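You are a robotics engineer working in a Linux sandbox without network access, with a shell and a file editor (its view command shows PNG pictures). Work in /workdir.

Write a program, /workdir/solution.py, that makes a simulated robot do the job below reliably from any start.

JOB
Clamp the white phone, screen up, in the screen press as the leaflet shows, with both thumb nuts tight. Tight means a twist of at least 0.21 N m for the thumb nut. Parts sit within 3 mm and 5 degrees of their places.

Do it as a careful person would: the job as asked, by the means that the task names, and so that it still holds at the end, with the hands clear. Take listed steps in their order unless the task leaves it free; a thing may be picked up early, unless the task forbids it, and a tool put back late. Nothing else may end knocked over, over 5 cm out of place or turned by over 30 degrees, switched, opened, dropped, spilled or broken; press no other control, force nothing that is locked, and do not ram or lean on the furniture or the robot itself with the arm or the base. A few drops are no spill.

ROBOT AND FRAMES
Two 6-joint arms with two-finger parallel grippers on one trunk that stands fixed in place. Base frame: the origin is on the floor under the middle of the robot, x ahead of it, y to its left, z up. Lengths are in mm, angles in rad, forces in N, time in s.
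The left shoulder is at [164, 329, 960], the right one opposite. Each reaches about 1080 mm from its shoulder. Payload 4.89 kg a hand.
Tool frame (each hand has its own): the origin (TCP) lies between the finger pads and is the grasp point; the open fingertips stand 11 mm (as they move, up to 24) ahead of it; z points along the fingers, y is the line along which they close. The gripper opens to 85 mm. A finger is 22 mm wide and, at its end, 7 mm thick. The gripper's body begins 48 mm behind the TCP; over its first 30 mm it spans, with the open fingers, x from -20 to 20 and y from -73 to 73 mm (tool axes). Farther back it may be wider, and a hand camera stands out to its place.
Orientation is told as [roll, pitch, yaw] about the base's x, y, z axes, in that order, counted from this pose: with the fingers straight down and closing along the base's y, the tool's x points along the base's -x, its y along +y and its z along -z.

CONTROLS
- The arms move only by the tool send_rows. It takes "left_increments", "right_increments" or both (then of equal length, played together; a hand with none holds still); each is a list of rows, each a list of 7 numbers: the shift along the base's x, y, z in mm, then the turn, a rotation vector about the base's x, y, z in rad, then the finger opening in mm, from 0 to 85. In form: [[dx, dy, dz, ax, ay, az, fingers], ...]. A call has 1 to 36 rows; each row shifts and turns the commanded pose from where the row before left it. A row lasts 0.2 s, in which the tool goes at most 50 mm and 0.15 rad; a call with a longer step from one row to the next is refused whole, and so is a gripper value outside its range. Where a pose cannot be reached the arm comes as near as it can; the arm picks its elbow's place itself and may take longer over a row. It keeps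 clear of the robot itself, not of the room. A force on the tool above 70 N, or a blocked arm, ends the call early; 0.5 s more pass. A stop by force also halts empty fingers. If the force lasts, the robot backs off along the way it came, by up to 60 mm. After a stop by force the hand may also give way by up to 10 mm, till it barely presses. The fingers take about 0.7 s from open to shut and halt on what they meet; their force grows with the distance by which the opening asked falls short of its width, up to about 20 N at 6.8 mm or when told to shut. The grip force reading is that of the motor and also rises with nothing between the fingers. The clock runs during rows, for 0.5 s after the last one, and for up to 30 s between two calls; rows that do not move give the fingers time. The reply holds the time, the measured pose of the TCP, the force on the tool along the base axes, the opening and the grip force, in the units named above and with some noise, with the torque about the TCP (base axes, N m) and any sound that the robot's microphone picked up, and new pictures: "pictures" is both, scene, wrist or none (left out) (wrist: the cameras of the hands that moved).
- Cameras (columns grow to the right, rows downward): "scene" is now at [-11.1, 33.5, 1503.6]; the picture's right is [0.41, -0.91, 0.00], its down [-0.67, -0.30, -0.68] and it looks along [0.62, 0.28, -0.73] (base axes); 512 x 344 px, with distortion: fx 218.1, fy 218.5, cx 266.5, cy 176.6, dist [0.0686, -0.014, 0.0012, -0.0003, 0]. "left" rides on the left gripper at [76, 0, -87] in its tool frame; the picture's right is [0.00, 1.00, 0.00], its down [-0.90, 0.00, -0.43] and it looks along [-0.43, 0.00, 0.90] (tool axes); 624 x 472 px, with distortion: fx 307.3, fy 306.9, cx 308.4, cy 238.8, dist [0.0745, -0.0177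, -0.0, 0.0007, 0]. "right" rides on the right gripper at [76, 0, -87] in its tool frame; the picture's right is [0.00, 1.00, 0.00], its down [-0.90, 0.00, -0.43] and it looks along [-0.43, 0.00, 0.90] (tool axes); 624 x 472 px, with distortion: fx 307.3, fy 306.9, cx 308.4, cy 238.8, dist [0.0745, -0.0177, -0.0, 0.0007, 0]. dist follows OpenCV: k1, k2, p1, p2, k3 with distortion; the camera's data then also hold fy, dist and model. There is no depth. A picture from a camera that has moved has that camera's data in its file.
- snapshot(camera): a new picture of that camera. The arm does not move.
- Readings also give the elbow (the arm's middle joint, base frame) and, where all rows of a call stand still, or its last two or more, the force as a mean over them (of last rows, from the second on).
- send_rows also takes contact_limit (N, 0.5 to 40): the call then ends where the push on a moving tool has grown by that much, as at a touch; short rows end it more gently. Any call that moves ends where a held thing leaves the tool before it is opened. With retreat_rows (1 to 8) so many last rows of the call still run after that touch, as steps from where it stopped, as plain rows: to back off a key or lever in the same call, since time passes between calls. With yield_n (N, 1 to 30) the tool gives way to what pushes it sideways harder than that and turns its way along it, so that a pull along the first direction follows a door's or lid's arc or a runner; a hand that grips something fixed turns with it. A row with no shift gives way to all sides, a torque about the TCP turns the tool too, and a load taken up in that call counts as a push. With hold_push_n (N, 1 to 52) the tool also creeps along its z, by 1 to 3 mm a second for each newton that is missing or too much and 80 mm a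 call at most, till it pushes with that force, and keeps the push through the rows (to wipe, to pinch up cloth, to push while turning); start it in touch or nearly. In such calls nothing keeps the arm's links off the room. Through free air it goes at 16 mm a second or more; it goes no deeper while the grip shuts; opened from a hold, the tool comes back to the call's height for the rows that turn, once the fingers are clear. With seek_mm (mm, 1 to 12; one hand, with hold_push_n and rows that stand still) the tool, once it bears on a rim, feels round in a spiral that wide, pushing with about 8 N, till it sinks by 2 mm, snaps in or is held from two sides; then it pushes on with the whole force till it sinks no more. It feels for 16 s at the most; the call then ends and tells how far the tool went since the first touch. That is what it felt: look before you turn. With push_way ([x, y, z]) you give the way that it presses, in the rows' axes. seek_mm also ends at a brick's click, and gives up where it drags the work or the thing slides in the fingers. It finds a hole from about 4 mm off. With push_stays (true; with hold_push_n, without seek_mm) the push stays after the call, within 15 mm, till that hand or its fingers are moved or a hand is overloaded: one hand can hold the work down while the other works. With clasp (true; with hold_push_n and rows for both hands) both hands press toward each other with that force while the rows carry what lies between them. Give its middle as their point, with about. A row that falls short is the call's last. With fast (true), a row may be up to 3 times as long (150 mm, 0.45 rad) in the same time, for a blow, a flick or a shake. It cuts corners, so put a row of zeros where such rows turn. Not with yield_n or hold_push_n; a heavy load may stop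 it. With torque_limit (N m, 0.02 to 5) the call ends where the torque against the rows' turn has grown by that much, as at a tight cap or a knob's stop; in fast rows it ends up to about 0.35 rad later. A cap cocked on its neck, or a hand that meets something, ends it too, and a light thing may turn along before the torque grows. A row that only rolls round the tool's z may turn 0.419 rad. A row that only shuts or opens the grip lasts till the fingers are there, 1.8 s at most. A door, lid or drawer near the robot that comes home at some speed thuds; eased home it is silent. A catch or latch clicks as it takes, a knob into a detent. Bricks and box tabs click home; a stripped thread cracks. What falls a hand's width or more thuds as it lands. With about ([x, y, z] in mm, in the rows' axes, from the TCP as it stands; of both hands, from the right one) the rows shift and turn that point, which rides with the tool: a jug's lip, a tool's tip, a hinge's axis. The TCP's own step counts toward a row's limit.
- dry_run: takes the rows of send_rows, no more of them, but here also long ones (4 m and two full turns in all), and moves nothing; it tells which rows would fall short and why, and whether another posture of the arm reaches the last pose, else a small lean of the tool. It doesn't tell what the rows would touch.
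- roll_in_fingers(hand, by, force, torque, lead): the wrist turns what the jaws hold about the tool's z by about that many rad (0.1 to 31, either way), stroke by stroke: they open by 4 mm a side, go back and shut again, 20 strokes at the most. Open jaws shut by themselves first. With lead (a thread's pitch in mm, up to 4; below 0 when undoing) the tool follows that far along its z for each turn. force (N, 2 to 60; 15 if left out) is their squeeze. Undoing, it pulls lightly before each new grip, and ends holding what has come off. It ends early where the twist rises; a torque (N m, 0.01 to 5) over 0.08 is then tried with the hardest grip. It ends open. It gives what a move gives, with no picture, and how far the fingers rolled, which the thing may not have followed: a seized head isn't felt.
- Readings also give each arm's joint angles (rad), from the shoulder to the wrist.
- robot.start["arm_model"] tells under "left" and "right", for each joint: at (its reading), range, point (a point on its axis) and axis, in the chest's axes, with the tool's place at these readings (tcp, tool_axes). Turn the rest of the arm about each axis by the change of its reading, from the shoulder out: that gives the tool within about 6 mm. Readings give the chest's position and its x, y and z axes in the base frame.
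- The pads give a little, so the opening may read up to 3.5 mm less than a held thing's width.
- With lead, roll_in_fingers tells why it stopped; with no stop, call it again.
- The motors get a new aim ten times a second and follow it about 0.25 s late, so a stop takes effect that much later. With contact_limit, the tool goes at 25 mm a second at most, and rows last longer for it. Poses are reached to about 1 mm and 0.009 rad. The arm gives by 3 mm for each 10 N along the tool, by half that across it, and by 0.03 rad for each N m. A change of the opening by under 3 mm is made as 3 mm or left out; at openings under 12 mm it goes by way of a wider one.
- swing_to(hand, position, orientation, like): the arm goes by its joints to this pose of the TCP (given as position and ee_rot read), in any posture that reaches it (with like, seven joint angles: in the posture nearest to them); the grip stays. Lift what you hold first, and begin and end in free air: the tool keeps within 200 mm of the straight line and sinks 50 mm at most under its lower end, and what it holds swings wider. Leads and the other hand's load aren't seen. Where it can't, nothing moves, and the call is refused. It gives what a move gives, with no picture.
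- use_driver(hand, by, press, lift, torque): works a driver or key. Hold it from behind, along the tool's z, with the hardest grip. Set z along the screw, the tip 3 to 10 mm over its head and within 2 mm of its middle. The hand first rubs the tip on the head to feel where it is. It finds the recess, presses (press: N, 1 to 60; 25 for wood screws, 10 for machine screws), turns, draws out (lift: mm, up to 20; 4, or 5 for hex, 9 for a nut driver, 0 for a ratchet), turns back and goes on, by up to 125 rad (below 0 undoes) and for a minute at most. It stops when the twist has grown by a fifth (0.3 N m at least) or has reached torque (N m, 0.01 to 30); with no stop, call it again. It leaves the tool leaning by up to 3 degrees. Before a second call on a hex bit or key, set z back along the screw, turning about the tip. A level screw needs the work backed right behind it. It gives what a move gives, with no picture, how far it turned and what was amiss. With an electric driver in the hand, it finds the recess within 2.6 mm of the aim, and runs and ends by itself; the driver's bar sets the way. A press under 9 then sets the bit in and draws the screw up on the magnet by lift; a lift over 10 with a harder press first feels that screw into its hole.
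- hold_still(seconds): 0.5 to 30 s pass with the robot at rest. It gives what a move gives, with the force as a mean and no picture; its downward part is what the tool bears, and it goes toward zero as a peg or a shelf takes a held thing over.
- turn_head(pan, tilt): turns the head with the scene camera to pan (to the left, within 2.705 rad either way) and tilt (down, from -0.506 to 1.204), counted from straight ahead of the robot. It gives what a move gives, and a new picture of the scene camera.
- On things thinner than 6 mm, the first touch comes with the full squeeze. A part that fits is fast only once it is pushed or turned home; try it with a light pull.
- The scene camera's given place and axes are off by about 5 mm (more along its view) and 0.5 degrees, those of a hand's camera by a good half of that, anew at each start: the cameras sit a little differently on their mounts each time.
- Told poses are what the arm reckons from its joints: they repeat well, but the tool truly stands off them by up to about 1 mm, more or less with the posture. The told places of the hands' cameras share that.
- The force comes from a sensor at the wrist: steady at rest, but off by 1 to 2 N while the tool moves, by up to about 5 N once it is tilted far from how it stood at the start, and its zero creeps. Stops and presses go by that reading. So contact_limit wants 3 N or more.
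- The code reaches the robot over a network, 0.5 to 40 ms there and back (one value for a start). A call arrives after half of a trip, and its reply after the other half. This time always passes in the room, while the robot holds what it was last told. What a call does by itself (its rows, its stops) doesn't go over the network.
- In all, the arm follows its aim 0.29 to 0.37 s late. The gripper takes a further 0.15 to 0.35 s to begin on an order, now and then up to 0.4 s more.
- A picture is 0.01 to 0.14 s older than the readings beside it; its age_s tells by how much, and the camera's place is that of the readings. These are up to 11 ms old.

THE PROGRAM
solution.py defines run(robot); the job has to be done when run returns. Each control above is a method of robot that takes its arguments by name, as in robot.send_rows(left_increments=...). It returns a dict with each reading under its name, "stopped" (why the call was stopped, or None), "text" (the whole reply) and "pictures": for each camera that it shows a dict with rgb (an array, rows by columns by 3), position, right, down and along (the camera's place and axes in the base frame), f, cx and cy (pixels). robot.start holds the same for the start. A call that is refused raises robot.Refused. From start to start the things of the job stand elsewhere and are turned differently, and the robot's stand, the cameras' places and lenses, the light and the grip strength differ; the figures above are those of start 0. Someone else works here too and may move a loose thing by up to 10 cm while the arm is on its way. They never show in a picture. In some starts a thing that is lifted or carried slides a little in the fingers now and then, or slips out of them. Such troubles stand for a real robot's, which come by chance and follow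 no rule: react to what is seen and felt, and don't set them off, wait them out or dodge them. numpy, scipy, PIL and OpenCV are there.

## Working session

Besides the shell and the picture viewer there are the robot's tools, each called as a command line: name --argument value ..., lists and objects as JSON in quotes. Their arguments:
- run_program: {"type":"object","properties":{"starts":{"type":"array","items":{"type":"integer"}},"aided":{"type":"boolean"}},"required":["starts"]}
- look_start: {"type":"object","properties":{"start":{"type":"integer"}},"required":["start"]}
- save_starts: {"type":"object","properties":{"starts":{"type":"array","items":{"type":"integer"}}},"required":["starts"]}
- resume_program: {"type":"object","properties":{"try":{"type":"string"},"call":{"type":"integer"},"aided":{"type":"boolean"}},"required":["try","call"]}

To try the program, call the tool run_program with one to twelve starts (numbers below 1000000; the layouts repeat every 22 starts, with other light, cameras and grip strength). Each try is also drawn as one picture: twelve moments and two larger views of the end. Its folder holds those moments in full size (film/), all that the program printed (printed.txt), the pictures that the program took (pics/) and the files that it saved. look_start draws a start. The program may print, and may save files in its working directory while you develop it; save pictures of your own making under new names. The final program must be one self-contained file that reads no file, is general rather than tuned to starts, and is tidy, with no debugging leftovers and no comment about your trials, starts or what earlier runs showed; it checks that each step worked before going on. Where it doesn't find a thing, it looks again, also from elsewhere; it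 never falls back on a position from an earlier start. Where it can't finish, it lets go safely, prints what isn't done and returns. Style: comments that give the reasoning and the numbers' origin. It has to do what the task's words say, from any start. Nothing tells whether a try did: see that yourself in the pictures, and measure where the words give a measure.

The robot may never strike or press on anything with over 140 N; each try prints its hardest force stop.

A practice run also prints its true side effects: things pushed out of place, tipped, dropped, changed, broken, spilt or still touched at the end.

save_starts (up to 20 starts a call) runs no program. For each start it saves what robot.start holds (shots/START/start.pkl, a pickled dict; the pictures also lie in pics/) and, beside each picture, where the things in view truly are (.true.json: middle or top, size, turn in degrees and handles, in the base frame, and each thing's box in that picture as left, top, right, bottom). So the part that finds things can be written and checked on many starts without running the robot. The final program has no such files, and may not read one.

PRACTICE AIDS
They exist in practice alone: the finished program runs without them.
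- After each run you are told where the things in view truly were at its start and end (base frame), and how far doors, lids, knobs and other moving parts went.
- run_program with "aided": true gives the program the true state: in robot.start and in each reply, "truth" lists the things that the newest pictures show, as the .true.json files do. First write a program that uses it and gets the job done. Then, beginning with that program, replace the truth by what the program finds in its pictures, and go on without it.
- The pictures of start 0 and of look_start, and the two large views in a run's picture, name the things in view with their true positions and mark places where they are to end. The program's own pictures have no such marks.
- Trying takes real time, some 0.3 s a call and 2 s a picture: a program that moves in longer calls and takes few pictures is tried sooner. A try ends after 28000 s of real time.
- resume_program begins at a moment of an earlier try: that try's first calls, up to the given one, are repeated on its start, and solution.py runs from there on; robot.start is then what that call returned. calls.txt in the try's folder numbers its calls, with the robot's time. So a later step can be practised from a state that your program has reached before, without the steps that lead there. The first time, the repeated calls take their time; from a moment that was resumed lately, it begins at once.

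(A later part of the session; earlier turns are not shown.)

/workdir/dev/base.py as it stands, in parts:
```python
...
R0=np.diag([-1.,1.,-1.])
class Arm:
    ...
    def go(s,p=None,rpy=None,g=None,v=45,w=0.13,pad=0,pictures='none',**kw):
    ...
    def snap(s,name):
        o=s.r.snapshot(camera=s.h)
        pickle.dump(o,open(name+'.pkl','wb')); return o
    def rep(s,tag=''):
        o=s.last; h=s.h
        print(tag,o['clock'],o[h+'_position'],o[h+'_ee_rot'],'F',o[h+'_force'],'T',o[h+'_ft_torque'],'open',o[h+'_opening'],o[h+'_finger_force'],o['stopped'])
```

View /workdir/view/a.png

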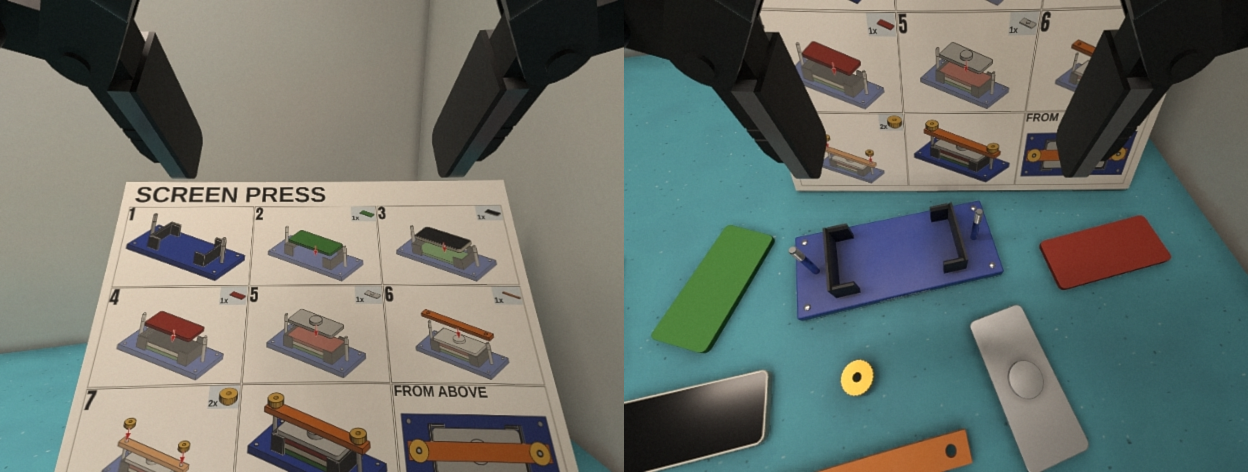

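View /workdir/view/b.png

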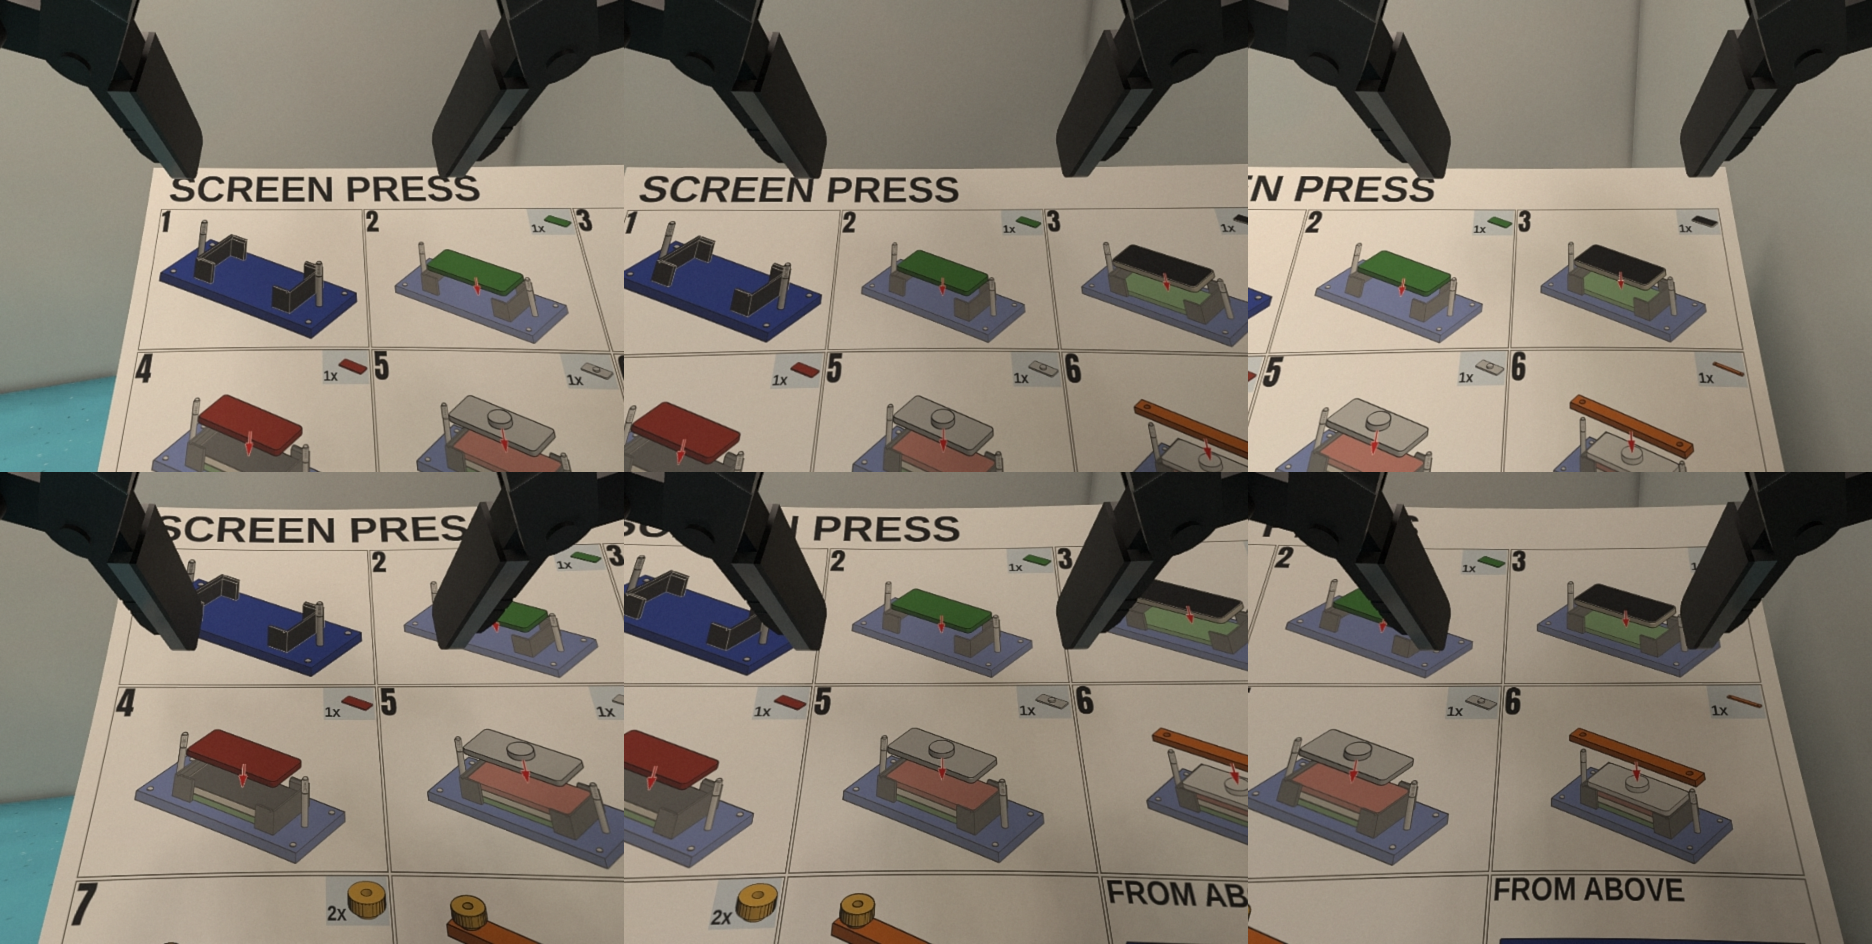

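```bash
cd /workdir; cat > dev/cam.py <<'E'
import numpy as np, cv2, pickle
def K(p): return np.array([[p['f'],0,p['cx']],[0,p['fy'],p['cy']],[0,0,1.]])
def Rc(p): return np.array([p['right'],p['down'],p['along']]).T
def rays(p,uv):
    n=cv2.undistortPoints(np.array(uv,float).reshape(-1,1,2),K(p),np.array(p['dist'],float)).reshape(-1,2)
    return np.c_[n,np.ones(len(n))]@Rc(p).T
def onz(p,uv,z):
    r=rays(p,uv); return p['position']+r*((z-p['position'][2])/r[:,2:])
def proj(p,X):
    c=(np.array(X,float).reshape(-1,3)-p['position'])@Rc(p)
    return cv2.projectPoints(c,np.zeros(3),np.zeros(3),K(p),np.array(p['dist'],float))[0].reshape(-1,2)
E
python3 - <<'E'
import sys; sys.path.insert(0,'dev')
from cam import *
p=pickle.load(open('runs/004_start10/top.pkl','rb'))['pictures']['right']
f=lambda x,y:(623-(x-624),471-y)
print(onz(p,[f(797,237),f(979,201),f(1003,272),f(797,316)],750))
print(onz(p,[f(795,190),f(1128,188)],740))
E
cat dev/base.py > solution.py; cat >> solution.py <<'E'
def run(robot):
    a=Arm(robot,'right')
    yaw0=np.radians(10)
    c=np.array([842,-216,760.])
    def look(target,dist,pitch,name,yaw=yaw0,off=0.2):
        R=Rot.from_euler('xyz',[0,pitch,yaw]).as_matrix()@R0
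        cam=np.array(target)-R@np.array([-0.43,0,0.9027])*dist
        cam=cam+R@np.array([-0.9027,0,-0.43])*dist*off
        p=cam-R@np.array([76,0,-87.])
        assert p[2]>790,p
        o=a.go(p,[0,pitch,yaw],pad=3); a.rep(name); o=a.snap(name); return o
    k=0
    for dy,pitch,dist in [(0,0,190),(0,-0.4,190),(0,-0.75,220),(0.8,-0.5,200),(1.57,-0.5,210),(1.57,0,220),(2.4,0,260),(0.8,0,200),(-0.8,0,200),(-0.8,-0.5,200),(-1.3,-0.4,210),(-1.3,0,220),(0,0,300)]:
        look(c,dist,pitch,f'p{k}',yaw0+dy); k+=1
    t=np.array([-np.sin(yaw0),np.cos(yaw0),0])
    look(c+t*90+[0,0,40],135,-0.7,'stud0')
    look(c-t*90+[0,0,40],135,-0.7,'stud1')
    a.go([800,-200,900],[0,0,0])
    look([752,-158,747],160,0,'nut0',0)
    look([678,-140,747],190,0,'bar0',0)
    look([678,-140,747],190,-0.5,'bar1',0)
    look([627,-176,747],175,-0.6,'nut1',0)
    look([715,-312,747],190,0,'plate0',0)
    look([715,-312,747],200,-0.5,'plate1',0)
    look([753,-9,747],200,0,'phone0',0)
    look([753,-9,747],200,-0.5,'phone1',0)
    a.go([800,-200,950],[0,0,0])
    look([975,-400,790],200,-0.8,'leaf0',np.radians(-13))
    look([1000,-230,790],200,-0.8,'leaf1',np.radians(-13))
E
```

```text
[[ 913.43965226 -104.42888836  750.        ]
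 [ 913.61058693 -329.73174125  750.        ]
 [ 816.61460986 -329.92738153  750.        ]
 [ 819.73577237 -102.10375485  750.        ]]
[[ 988.93779735 -100.54657214  740.        ]
 [ 893.96994838 -526.89295132  740.        ]]
```

run_program --starts '[10]'

```text
start 10: the program ran to its end; ended at 63 s after 52 calls; force stops 0; side effects: none; picture: runs/005_start10/film.png
truly, at the start (base frame, mm): green pad middle [882.0, -21.0, 744.0], turned -29.0 degrees; white phone middle [753.0, -9.0, 745.0], turned -92.0 degrees; red pad middle [821.0, -446.0, 744.0], turned -87.0 degrees; pressure plate middle [715.0, -312.0, 748.0], turned -173.0 degrees; bridge bar middle [678.0, -140.0, 745.0], turned 90.0 degrees; thumb nut middle [752.0, -158.0, 747.0], turned 54.0 degrees; thumb nut middle [627.0, -176.0, 747.0], turned 81.0 degrees; leaflet middle [1033.0, -331.0, 873.0], turned -103.0 degrees
truly, at the end (base frame, mm): green pad middle [882.0, -21.0, 744.0], turned -29.0 degrees; white phone middle [753.0, -9.0, 745.0], turned -92.0 degrees; red pad middle [821.0, -446.0, 744.0], turned -87.0 degrees; pressure plate middle [715.0, -312.0, 748.0], turned -173.0 degrees; bridge bar middle [678.0, -140.0, 745.0], turned 90.0 degrees; thumb nut middle [752.0, -158.0, 747.0], turned 54.0 degrees; thumb nut middle [627.0, -176.0, 747.0], turned 81.0 degrees; leaflet middle [1033.0, -331.0, 873.0], turned -103.0 degrees; cleaning tray middle [800.0, 185.0, 754.0], turned -90.0 degrees
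5] [0.002, -0.501, 0.976] F [-0.2, 0.7, -1.1] T [-0.07, -0.03, -0.01] open 85.2 0.0 None
p4 11.9 [848.3, -252.5, 878.1] [0.002, -0.505, 1.738] F [-0.1, 0.1, -0.1] T [-0.04, 0.0, 0.02] open 85.2 0.1 None
p5 13.9 [838.7, -195.3, 890.4] [-0.004, 0.0, 1.747] F [0.2, -0.5, 0.0] T [0.04, 0.01, 0.01] open 85.2 0.0 None
p6 16.6 [833.4, -210.2, 929.7] [0.0, 0.003, 2.571] F [0.4, -0.2, 0.1] T [0.0, 0.06, -0.02] open 85.2 0.1 None
p7 20.5 [858.2, -194.1, 870.2] [0.0, -0.002, 0.974] F [-0.2, -0.2, 0.4] T [-0.01, -0.03, 0.01] open 85.2 0.1 None
p8 24.3 [864.3, -230.3, 869.7] [0.0, -0.001, -0.625] F [-0.1, 0.0, 0.0] T [-0.01, 0.0, -0.01] open 85.2 0.0 None
p9 26.4 [819.2, -197.7, 869.4] [-0.002, -0.498, -0.623] F [0.5, -0.8, -0.4] T [0.06, 0.04, 0.02] open 85.2 0.1 None
p10 28.5 [832.2, -193.0, 879.3] [0.002, -0.405, -1.124] F [0.1, -0.6, 0.2] T [0.06, 0.02, -0.03] open 85.2 0.1 None
p11 30.5 [852.2, -234.4, 890.2] [0.0, -0.005, -1.122] F [-0.1, -0.1, 0.2] T [-0.02, 0.01, 0.0] open 85.2 0.1 None
p12 33.8 [844.1, -215.5, 968.4] [0.0, -0.004, 0.174] F [0.2, -0.5, -0.3] T [0.03, 0.03, -0.01] open 85.2 0.1 None
stud0 36.2 [830.0, -127.0, 861.9] [0.003, -0.7, 0.172] F [0.9, 0.0, -0.5] T [-0.03, 0.06, 0.01] open 85.2 0.0 None
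stud1 38.3 [860.8, -304.0, 861.9] [0.002, -0.702, 0.173] F [0.4, 0.4, -1.2] T [-0.05, -0.04, -0.02] open 85.2 0.0 None
nut0 42.0 [789.1, -157.8, 816.8] [-0.002, 0.0, 0.0] F [0.1, -0.1, 0.4] T [-0.01, 0.02, 0.01] open 85.2 0.1 None
bar0 43.6 [707.8, -139.4, 846.4] [-0.002, 0.0, 0.0] F [0.2, -0.1, 0.1] T [-0.02, 0.02, 0.0] open 85.2 0.1 None
bar1 45.7 [655.7, -139.8, 847.6] [-0.004, -0.502, 0.002] F [0.4, 0.0, -0.5] T [-0.02, 0.01, 0.0] open 85.2 0.0 None
nut1 47.4 [605.9, -175.7, 835.2] [0.002, -0.597, 0.0] F [0.6, 0.1, -1.0] T [-0.04, 0.0, 0.0] open 85.2 0.0 None
plate0 49.6 [744.6, -312.1, 846.5] [-0.002, 0.0, 0.004] F [-0.1, 0.0, 0.2] T [-0.02, -0.01, 0.01] open 85.2 0.1 None
plate1 51.7 [685.5, -311.9, 855.3] [-0.005, -0.497, 0.005] F [0.7, -0.1, -0.8] T [0.01, 0.03, 0.01] open 85.2 0.0 None
phone0 54.5 [779.6, -8.2, 856.3] [-0.002, 0.005, -0.003] F [0.0, -0.3, 0.3] T [0.03, -0.01, 0.02] open 85.2 0.0 None
phone1 56.6 [724.0, -8.6, 855.0] [-0.002, -0.499, 0.0] F [1.0, 0.1, -0.4] T [-0.03, 0.1, -0.02] open 85.2 0.0 None
leaf0 61.1 [915.9, -385.4, 883.1] [0.002, -0.801, -0.227] F [0.6, -0.1, -0.6] T [0.0, 0.02, 0.0] open 85.2 0.0 None
leaf1 63.2 [941.3, -215.8, 883.2] [0.002, -0.801, -0.227] F [0.7, -0.2, -0.5] T [-0.02, 0.06, -0.01] open 85.2 0.0 None
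```

```bash
cd /workdir; python3 - <<'E'
import pickle,cv2,numpy as np,glob
d='runs/005_start10/'
L=lambda n: pickle.load(open(d+n+'.pkl','rb'))['pictures']['right']['rgb'][::-1,::-1,::-1]
cv2.imwrite('view/a.png',np.vstack([np.hstack([L(i) for i in r]) for r in (('p0','p1','p2'),('p4','stud0','stud1'))]))
cv2.imwrite('view/b.png',np.vstack([np.hstack([L(i) for i in r]) for r in (('bar0','nut1','plate1'),('phone1','leaf0','leaf1'))]))
E
```

```text
(no output)
```

View /workdir/view/a.png

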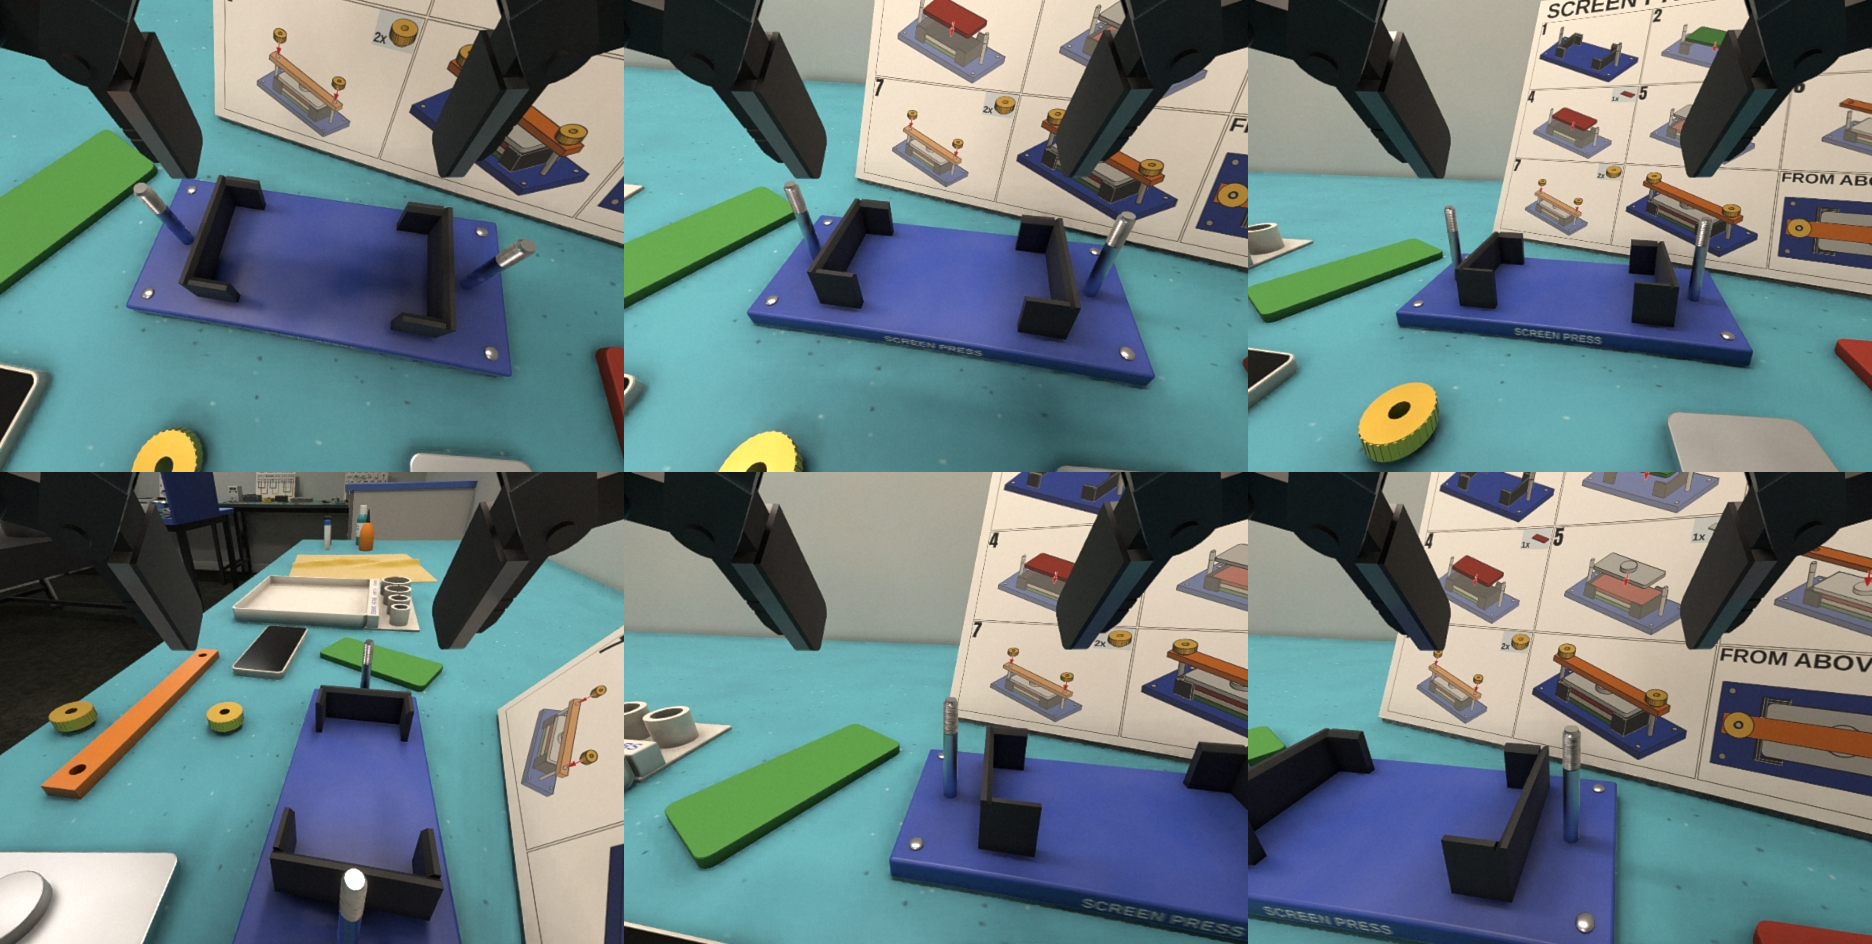

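View /workdir/view/b.png

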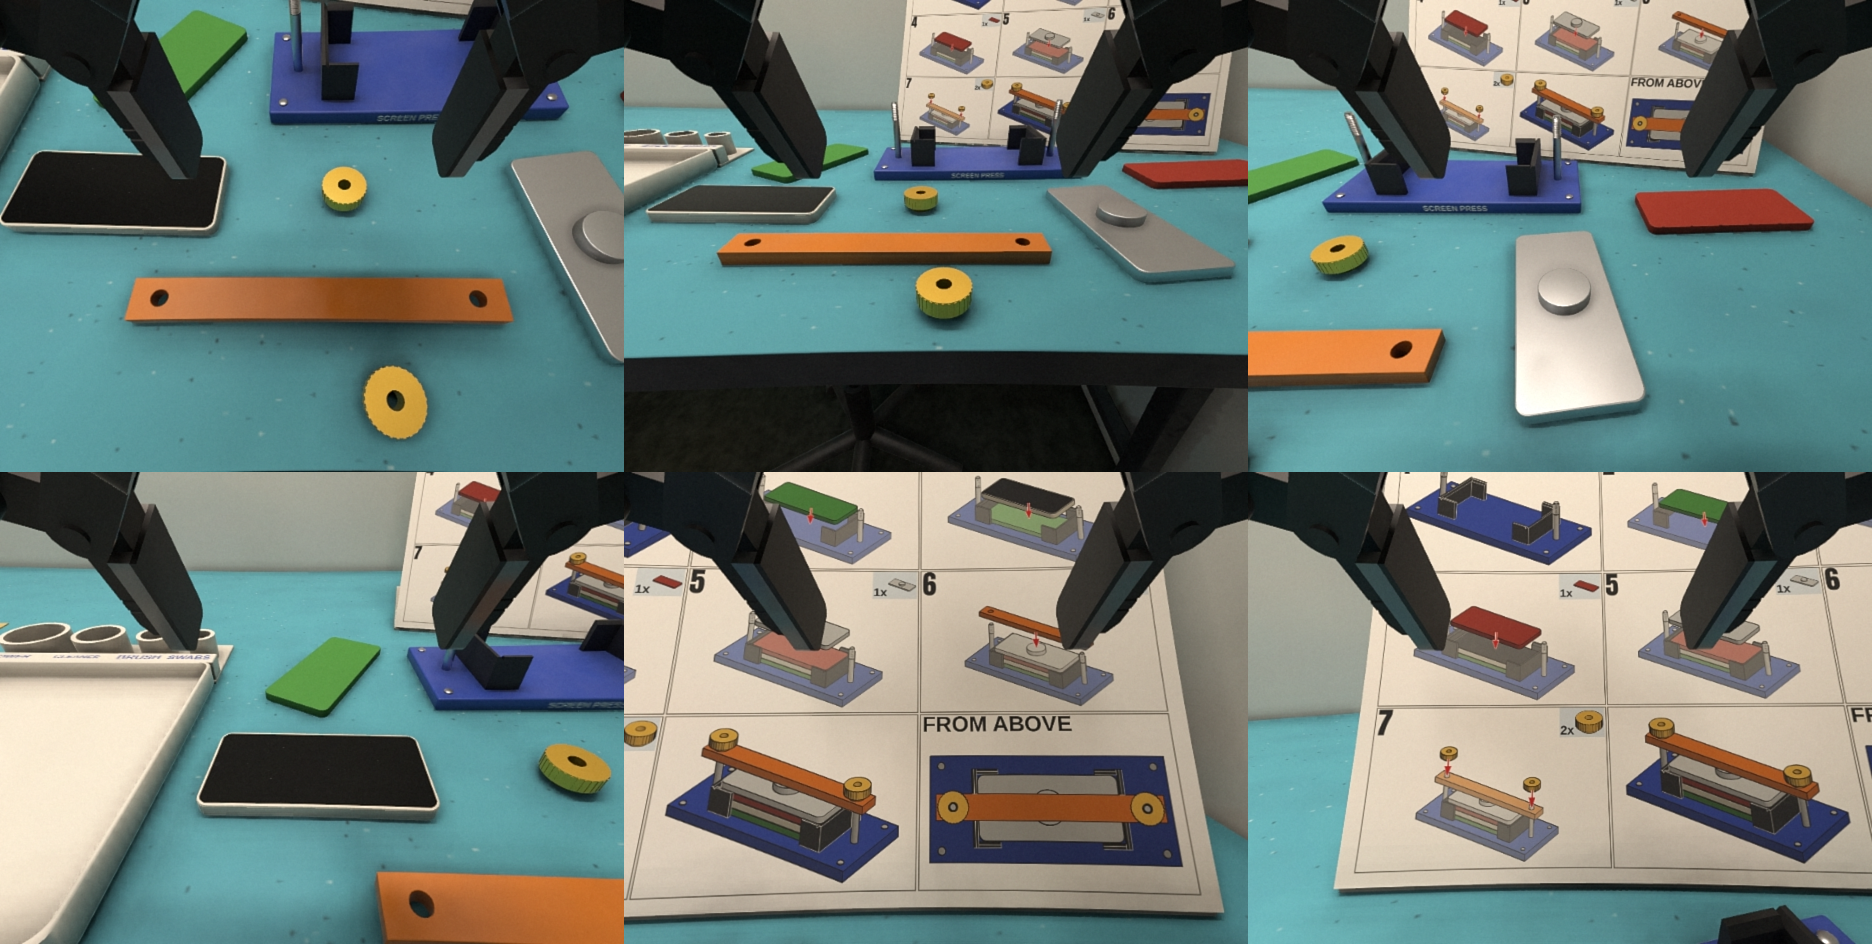

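```bash
cd /workdir; cat > dev/reach.py <<'E'
import sys; sys.path.insert(0,'dev')
from cam import *
import json,glob
for s in range(22):
    st=pickle.load(open(f'shots/{s}/start.pkl','rb'))
    th={}
    for f in glob.glob(f'shots/{s}/pics/*.true.json'):
        for t in json.load(open(f))['things']:
            th[(t['name'],tuple(t['centre']))]=t
    bl=np.array(st['arm_model']['left']['point'][0]); br=np.array(st['arm_model']['right']['point'][0])
    p=st['pictures']['scene']; im=p['rgb'].astype(float)
    m=((im[...,2]>1.5*im[...,1])&(im[...,2]>1.5*im[...,0])&(im[...,2]>40)).astype(np.uint8)
    m=cv2.morphologyEx(m,cv2.MORPH_CLOSE,np.ones((3,3)))
    n,lab,stt,cen=cv2.connectedComponentsWithStats(m); i=1+np.argmax(stt[1:,4])
    v,u=np.nonzero(lab==i); X=onz(p,np.c_[u,v],748)
    r=cv2.minAreaRect(X[:,:2].astype(np.float32)); c=np.array(r[0]); ang=r[2]+(0 if r[1][0]>r[1][1] else 90)
    d=lambda c:f"{np.hypot(*(c[:2]-bl[:2])):.0f}/{np.hypot(*(c[:2]-br[:2])):.0f}"
    print(s,bl,br[1],'press',c.round(),round(ang),d(c),' '.join(f"{t['name'][:3]} {d(np.array(t['centre']))}" for k,t in sorted(th.items()) if t['name'][:3] not in('cle','lea')))
E
python3 dev/reach.py
```

```text
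0 [ 60. 420.   0.] -420.0 press [755. 499.] 134 699/1152 bri 582/901 gre 672/1250 pre 780/978 red 828/1088 thu 543/1120 thu 534/1019 whi 419/1026
1 [ 60. 420.   0.] -420.0 press [ 860. -222.] 90 1026/824 bri 858/618 gre 893/895 pre 1007/712 red 1166/761 thu 900/723 thu 1034/947 whi 812/746
2 [ 60. 420.   0.] -420.0 press [ 853. -256.] 90 1043/810 bri 963/630 gre 973/913 pre 1119/652 red 1189/813 thu 769/690 thu 942/698 whi 847/793
3 [ 60. 420.   0.] -420.0 press [ 872. -210.] 91 1028/839 bri 923/607 gre 982/940 pre 979/678 red 1138/788 thu 1103/895 thu 1213/886 whi 853/729
4 [ 60. 420.   0.] -420.0 press [ 862. -207.] 89 1018/829 bri 773/672 gre 933/905 pre 1077/672 red 1191/812 thu 1089/936 thu 1073/964 whi 880/715
5 [ 60. 420.   0.] -420.0 press [ 867. -309.] 89 1088/815 bri 913/624 gre 1009/896 pre 1144/683 red 1244/843 thu 1053/666 thu 1184/871 whi 928/751
6 [ 60. 420.   0.] -420.0 press [ 870. -219.] 92 1031/834 bri 910/626 gre 959/929 pre 1082/733 red 1203/847 thu 745/697 thu 952/981 whi 803/783
7 [ 60. 420.   0.] -420.0 press [ 870. -206.] 90 1024/838 bri 899/660 gre 975/916 pre 1072/659 red 1269/898 thu 997/727 thu 933/764 whi 815/792
8 [ 60. 420.   0.] -420.0 press [ 933. -228.] 90 1087/894 bri 912/685 gre 989/952 pre 1000/767 red 1171/766 thu 921/611 thu 1087/672 whi 862/835
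9 [ 60. 420.   0.] -420.0 press [ 875. -318.] 90 1099/821 bri 944/587 gre 956/846 pre 1088/667 red 1252/844 thu 1210/927 thu 1092/965 whi 832/705
10 [ 60. 420.   0.] -420.0 press [ 856. -221.] 92 1022/821 bri 834/678 gre 933/914 pre 982/664 red 1153/761 thu 823/617 thu 902/740 whi 815/806
11 [ 60. 420.   0.] -420.0 press [ 937. -271.] 90 1116/890 bri 911/674 gre 1083/1051 pre 1164/707 red 1230/844 thu 953/778 thu 1051/755 whi 867/802
12 [ 60. 420.   0.] -420.0 press [ 866. -213.] 93 1025/833 bri 774/698 gre 916/914 pre 1026/617 red 1165/828 thu 927/725 whi 855/760
13 [ 60. 420.   0.] -420.0 press [ 881. -219.] 91 1040/845 bri 1016/607 gre 895/871 pre 1023/686 red 1220/894 thu 1107/910 thu 1164/917 whi 897/719
14 [ 60. 420.   0.] -420.0 press [ 862. -205.] 89 1017/830 bri 889/615 gre 869/793 pre 1079/647 red 1201/855 thu 752/771 thu 1207/771 whi 1109/918
15 [ 60. 420.   0.] -420.0 press [709. 485.] 135 652/1113 bri 589/910 gre 557/1156 pre 613/987 red 772/1024 thu 379/962 thu 725/1219 whi 501/1023
16 [ 60. 420.   0.] -420.0 press [ 871. -254.] 91 1054/828 bri 1030/581 gre 987/913 pre 1051/670 red 1218/833 thu 915/665 thu 1073/735 whi 868/776
17 [ 60. 420.   0.] -420.0 press [ 873. -215.] 90 1032/839 bri 822/698 gre 981/973 pre 1172/755 red 1230/881 thu 1107/898 thu 1058/924 whi 856/844
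18 [ 60. 420.   0.] -420.0 press [ 872. -224.] 90 1036/836 bri 867/606 gre 992/955 pre 999/672 red 1188/806 thu 880/674 thu 1097/676 whi 856/785
19 [ 60. 420.   0.] -420.0 press [ 864. -307.] 90 1084/812 bri 1023/670 gre 1032/932 pre 1122/633 red 1270/855 thu 856/634 thu 1121/891 whi 894/758
20 [ 60. 420.   0.] -420.0 press [ 836. -202.] 91 994/806 bri 904/611 gre 1002/987 pre 969/698 red 1160/834 thu 864/728 thu 1099/898 whi 886/858
21 [ 60. 420.   0.] -420.0 press [ 860. -224.] 90 1027/824 bri 915/659 gre 969/942 pre 1043/627 red 1199/881 thu 990/766 thu 1154/756 whi 830/792
```

```bash
cd /workdir; cat > dev/ba.py <<'E'
import sys; sys.path.insert(0,'dev')
from cam import *
import glob,itertools
from scipy.optimize import least_squares
from scipy.spatial.transform import Rotation as Rot
d='runs/005_start10/'
names=[f[len(d):-4] for f in sorted(glob.glob(d+'*.pkl'))]
O={n:pickle.load(open(d+n+'.pkl','rb')) for n in names}
P={n:O[n]['pictures']['right'] for n in names}
for n in names[:6]:
    R=Rot.from_euler('xyz',O[n]['right_ee_rot']).as_matrix()@np.diag([-1.,1,-1])
    print(n,((P[n]['position']-O[n]['right_position'])@R).round(2),(R.T@Rc(P[n])).round(4).ravel())
sift=cv2.SIFT_create(contrastThreshold=0.015,enable_precise_upscale=True)
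F={}
for n in names:
    k,de=sift.detectAndCompute(cv2.cvtColor(P[n]['rgb'],cv2.COLOR_RGB2GRAY),None)
    uv=np.array([a.pt for a in k]); nn=cv2.undistortPoints(uv.reshape(-1,1,2),K(P[n]),P[n]['dist']).reshape(-1,2)
    r=np.c_[nn,np.ones(len(nn))]; F[n]=(r/np.linalg.norm(r,axis=1)[:,None],de)
def pose(n,x):
    R=Rc(P[n]); return P[n]['position']+R@x[:3], R@Rot.from_rotvec(x[3:6]).as_matrix()
def epi(a,b,ra,rb,x):
    pa,Ra=pose(a,x); pb,Rb=pose(b,x); t=pb-pa; t/=np.linalg.norm(t)
    A=ra@Ra.T; B=rb@Rb.T; na=np.cross(t,A); nb=np.cross(t,B)
    return (na*B).sum(1)/np.sqrt((na**2).sum(1)+(nb**2).sum(1))*307
M=[]
bf=cv2.BFMatcher()
for a,b in itertools.combinations(names,2):
    m=[(u.queryIdx,u.trainIdx) for u,v in bf.knnMatch(F[a][1],F[b][1],k=2) if u.distance<0.7*v.distance]
    if len(m)<5: continue
    m=np.array(m); ra=F[a][0][m[:,0]]; rb=F[b][0][m[:,1]]
    ok=(np.abs(epi(a,b,ra,rb,np.zeros(6)))<8)&(np.linalg.norm(ra-rb,axis=1)>0.02)
    if ok.sum()>4: M.append((a,b,ra[ok],rb[ok]))
print(len(M),sum(len(m[2]) for m in M))
f=lambda x:np.concatenate([epi(*m,x) for m in M])
r=least_squares(f,np.zeros(6),loss='cauchy',f_scale=0.5,x_scale=[1,1,1,.003,.003,.003])
print(r.x[:3],np.degrees(r.x[3:]),np.median(np.abs(f(np.zeros(6)))),np.median(np.abs(r.fun)))
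Q={}
for n in names:
    p,R=pose(n,r.x); Q[n]=dict(P[n],position=p,right=R[:,0],down=R[:,1],along=R[:,2])
pickle.dump(Q,open('dev/cal10.pkl','wb'))
for n in names: print(n,round(float(np.median(np.abs(np.concatenate([epi(*m,r.x) for m in M if n in m[:2]]+[[0]])))),2),sum(len(m[2]) for m in M if n in m[:2]),end='; ')
E
python3 dev/ba.py; python3 - <<'E'
import pickle,cv2,numpy as np
Q=pickle.load(open('/workdir/dev/cal10.pkl','rb'))
def crop(n,x0,y0,w,h,s):
    im=Q[n]['rgb'][::-1,::-1,::-1][y0:y0+h,x0:x0+w]
    im=(255*(im/255.)**0.55).astype(np.uint8)
    return cv2.resize(im,None,fx=s,fy=s,interpolation=cv2.INTER_CUBIC)
cv2.imwrite('/workdir/view/a.png',np.hstack([crop('stud1',185,245,185,190,4),crop('p0',375,190,175,190,4)]))
E
```

```text
Traceback (most recent call last):
  File "/workdir/dev/ba.py", line 11, in <module>
    R=Rot.from_euler('xyz',O[n]['right_ee_rot']).as_matrix()@np.diag([-1.,1,-1])
                           ~~~~^^^^^^^^^^^^^^^^
KeyError: 'right_ee_rot'
Traceback (most recent call last):
  File "<stdin>", line 2, in <module>
FileNotFoundError: [Errno 2] No such file or directory: '/workdir/dev/cal10.pkl'
```

View /workdir/view/a.png

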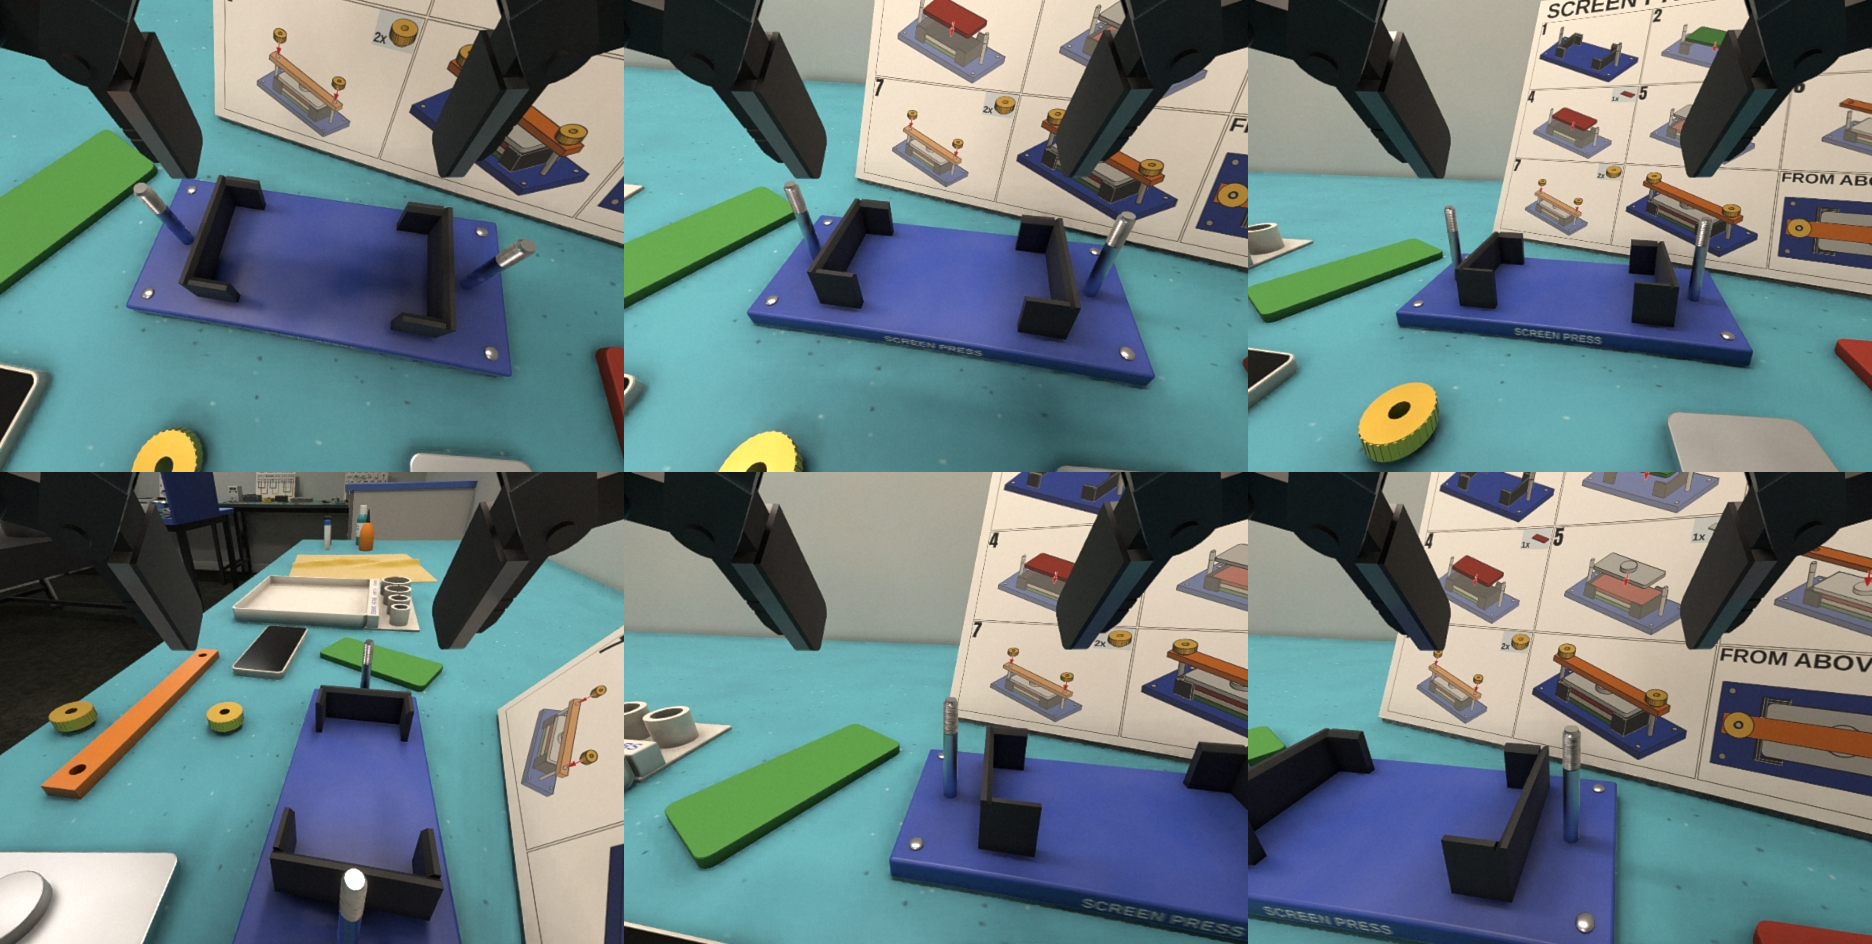

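```bash
cd /workdir; rm view/a.png; sed -i '/^for n in names\[:6\]/,+2d' dev/ba.py; python3 -c "
import pickle;o=pickle.load(open('runs/005_start10/p0.pkl','rb'));print(o.keys(),o['text'])"; python3 dev/ba.py && python3 - <<'E'
import pickle,cv2,numpy as np
Q=pickle.load(open('/workdir/dev/cal10.pkl','rb'))
def crop(n,x0,y0,w,h,s):
    im=Q[n]['rgb'][::-1,::-1,::-1][y0:y0+h,x0:x0+w]
    im=(255*(im/255.)**0.55).astype(np.uint8)
    return cv2.resize(im,None,fx=s,fy=s,interpolation=cv2.INTER_CUBIC)
cv2.imwrite('/workdir/view/a.png',np.hstack([crop('stud1',185,245,185,190,4),crop('p0',375,190,175,190,4)]))
E
```

```text
dict_keys(['stopped', 'text', 'taken', 'pictures']) taken
237 6783
[ 0.59940223 -0.43350652  8.45939102] [-0.25072809  0.18533354  0.27073102] 1.146273564913658 0.21618189382031025
bar0 0.59 82; bar1 0.2 692; leaf0 0.18 680; leaf1 0.22 907; nut0 0.54 95; nut1 0.16 679; p0 0.36 608; p1 0.21 836; p10 0.22 524; p11 0.23 605; p12 0.23 810; p2 0.22 959; p3 0.24 533; p4 0.4 252; p5 0.24 453; p6 0.42 178; p7 0.28 346; p8 0.23 651; p9 0.18 809; phone0 2.18 82; phone1 0.2 292; plate0 0.84 137; plate1 0.14 788; stud0 0.21 596; stud1 0.15 972; 
```

View /workdir/view/a.png

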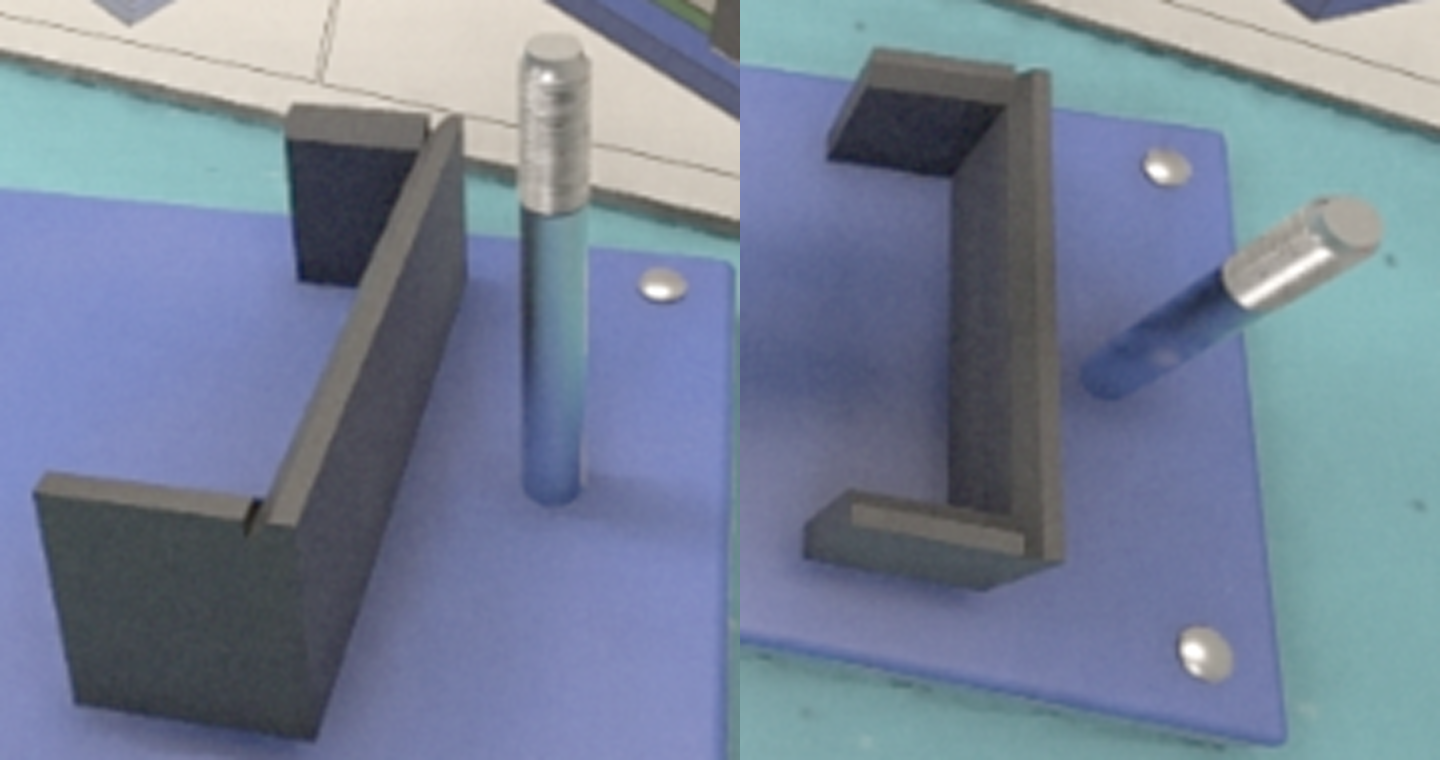

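```bash
cd /workdir; cat > dev/tri.py <<'E'
import sys; sys.path.insert(0,'dev')
from cam import *
Q=pickle.load(open('dev/cal10.pkl','rb'))
def tri(obs):
    A=np.zeros((3,3)); b=np.zeros(3)
    for n,uv in obs:
        r=rays(Q[n],[uv])[0]; r/=np.linalg.norm(r); M=np.eye(3)-np.outer(r,r); A+=M; b+=M@Q[n]['position']
    X=np.linalg.solve(A,b); return X.round(1),[np.abs(proj(Q[n],X)[0]-uv).max().round(1) for n,uv in obs]
s1=lambda x,y:('stud1',(623-(185+(x+.5)/4-.5),471-(245+(y+.5)/4-.5)))
p0=lambda x,y:('p0',(623-(375+(x-740+.5)/4-.5),471-(190+(y+.5)/4-.5)))
for n,a,b in [('A',(75,703),(806,556)),('B',(317,741),(986,590)),('C',(297,526),(1062,562)),('D',(36,492),(851,525)),('E',(299,281),(828,159)),('F',(462,115),(1050,71)),('G',(554,46),(1349,225)),('H',(552,488),(1103,378)),('I',(662,286),(1166,168)),('corner',(735,262),(1226,132)),('chamf',(287,140),(866,88)),('thread',(554,200),(1247,283))]:
    print(n,*tri([s1(*a),p0(*b)]))
E
python3 dev/tri.py
```

```text
A [ 832.7 -261.5  753. ] [np.float64(0.9), np.float64(0.6)]
B [ 832.8 -287.   752.8] [np.float64(0.7), np.float64(0.4)]
C [ 832.9 -286.7  780.9] [np.float64(0.1), np.float64(0.1)]
D [ 832.7 -261.3  781.1] [np.float64(0.2), np.float64(0.1)]
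E [ 898.6 -261.6  752.8] [np.float64(0.2), np.float64(0.2)]
F [ 903.  -286.6  781.8] [np.float64(0.1), np.float64(0.1)]
G [ 867.6 -305.   813.5] [np.float64(0.3), np.float64(0.4)]
H [ 868.  -305.3  751.4] [np.float64(0.5), np.float64(0.4)]
I [ 905.9 -316.2  753.2] [np.float64(0.2), np.float64(0.2)]
corner [ 915.3 -327.   751.7] [np.float64(0.1), np.float64(0.2)]
chamf [ 898.4 -261.6  777.8] [np.float64(0.2), np.float64(0.2)]
thread [ 868.3 -305.   793.5] [np.float64(0.3), np.float64(0.4)]
```

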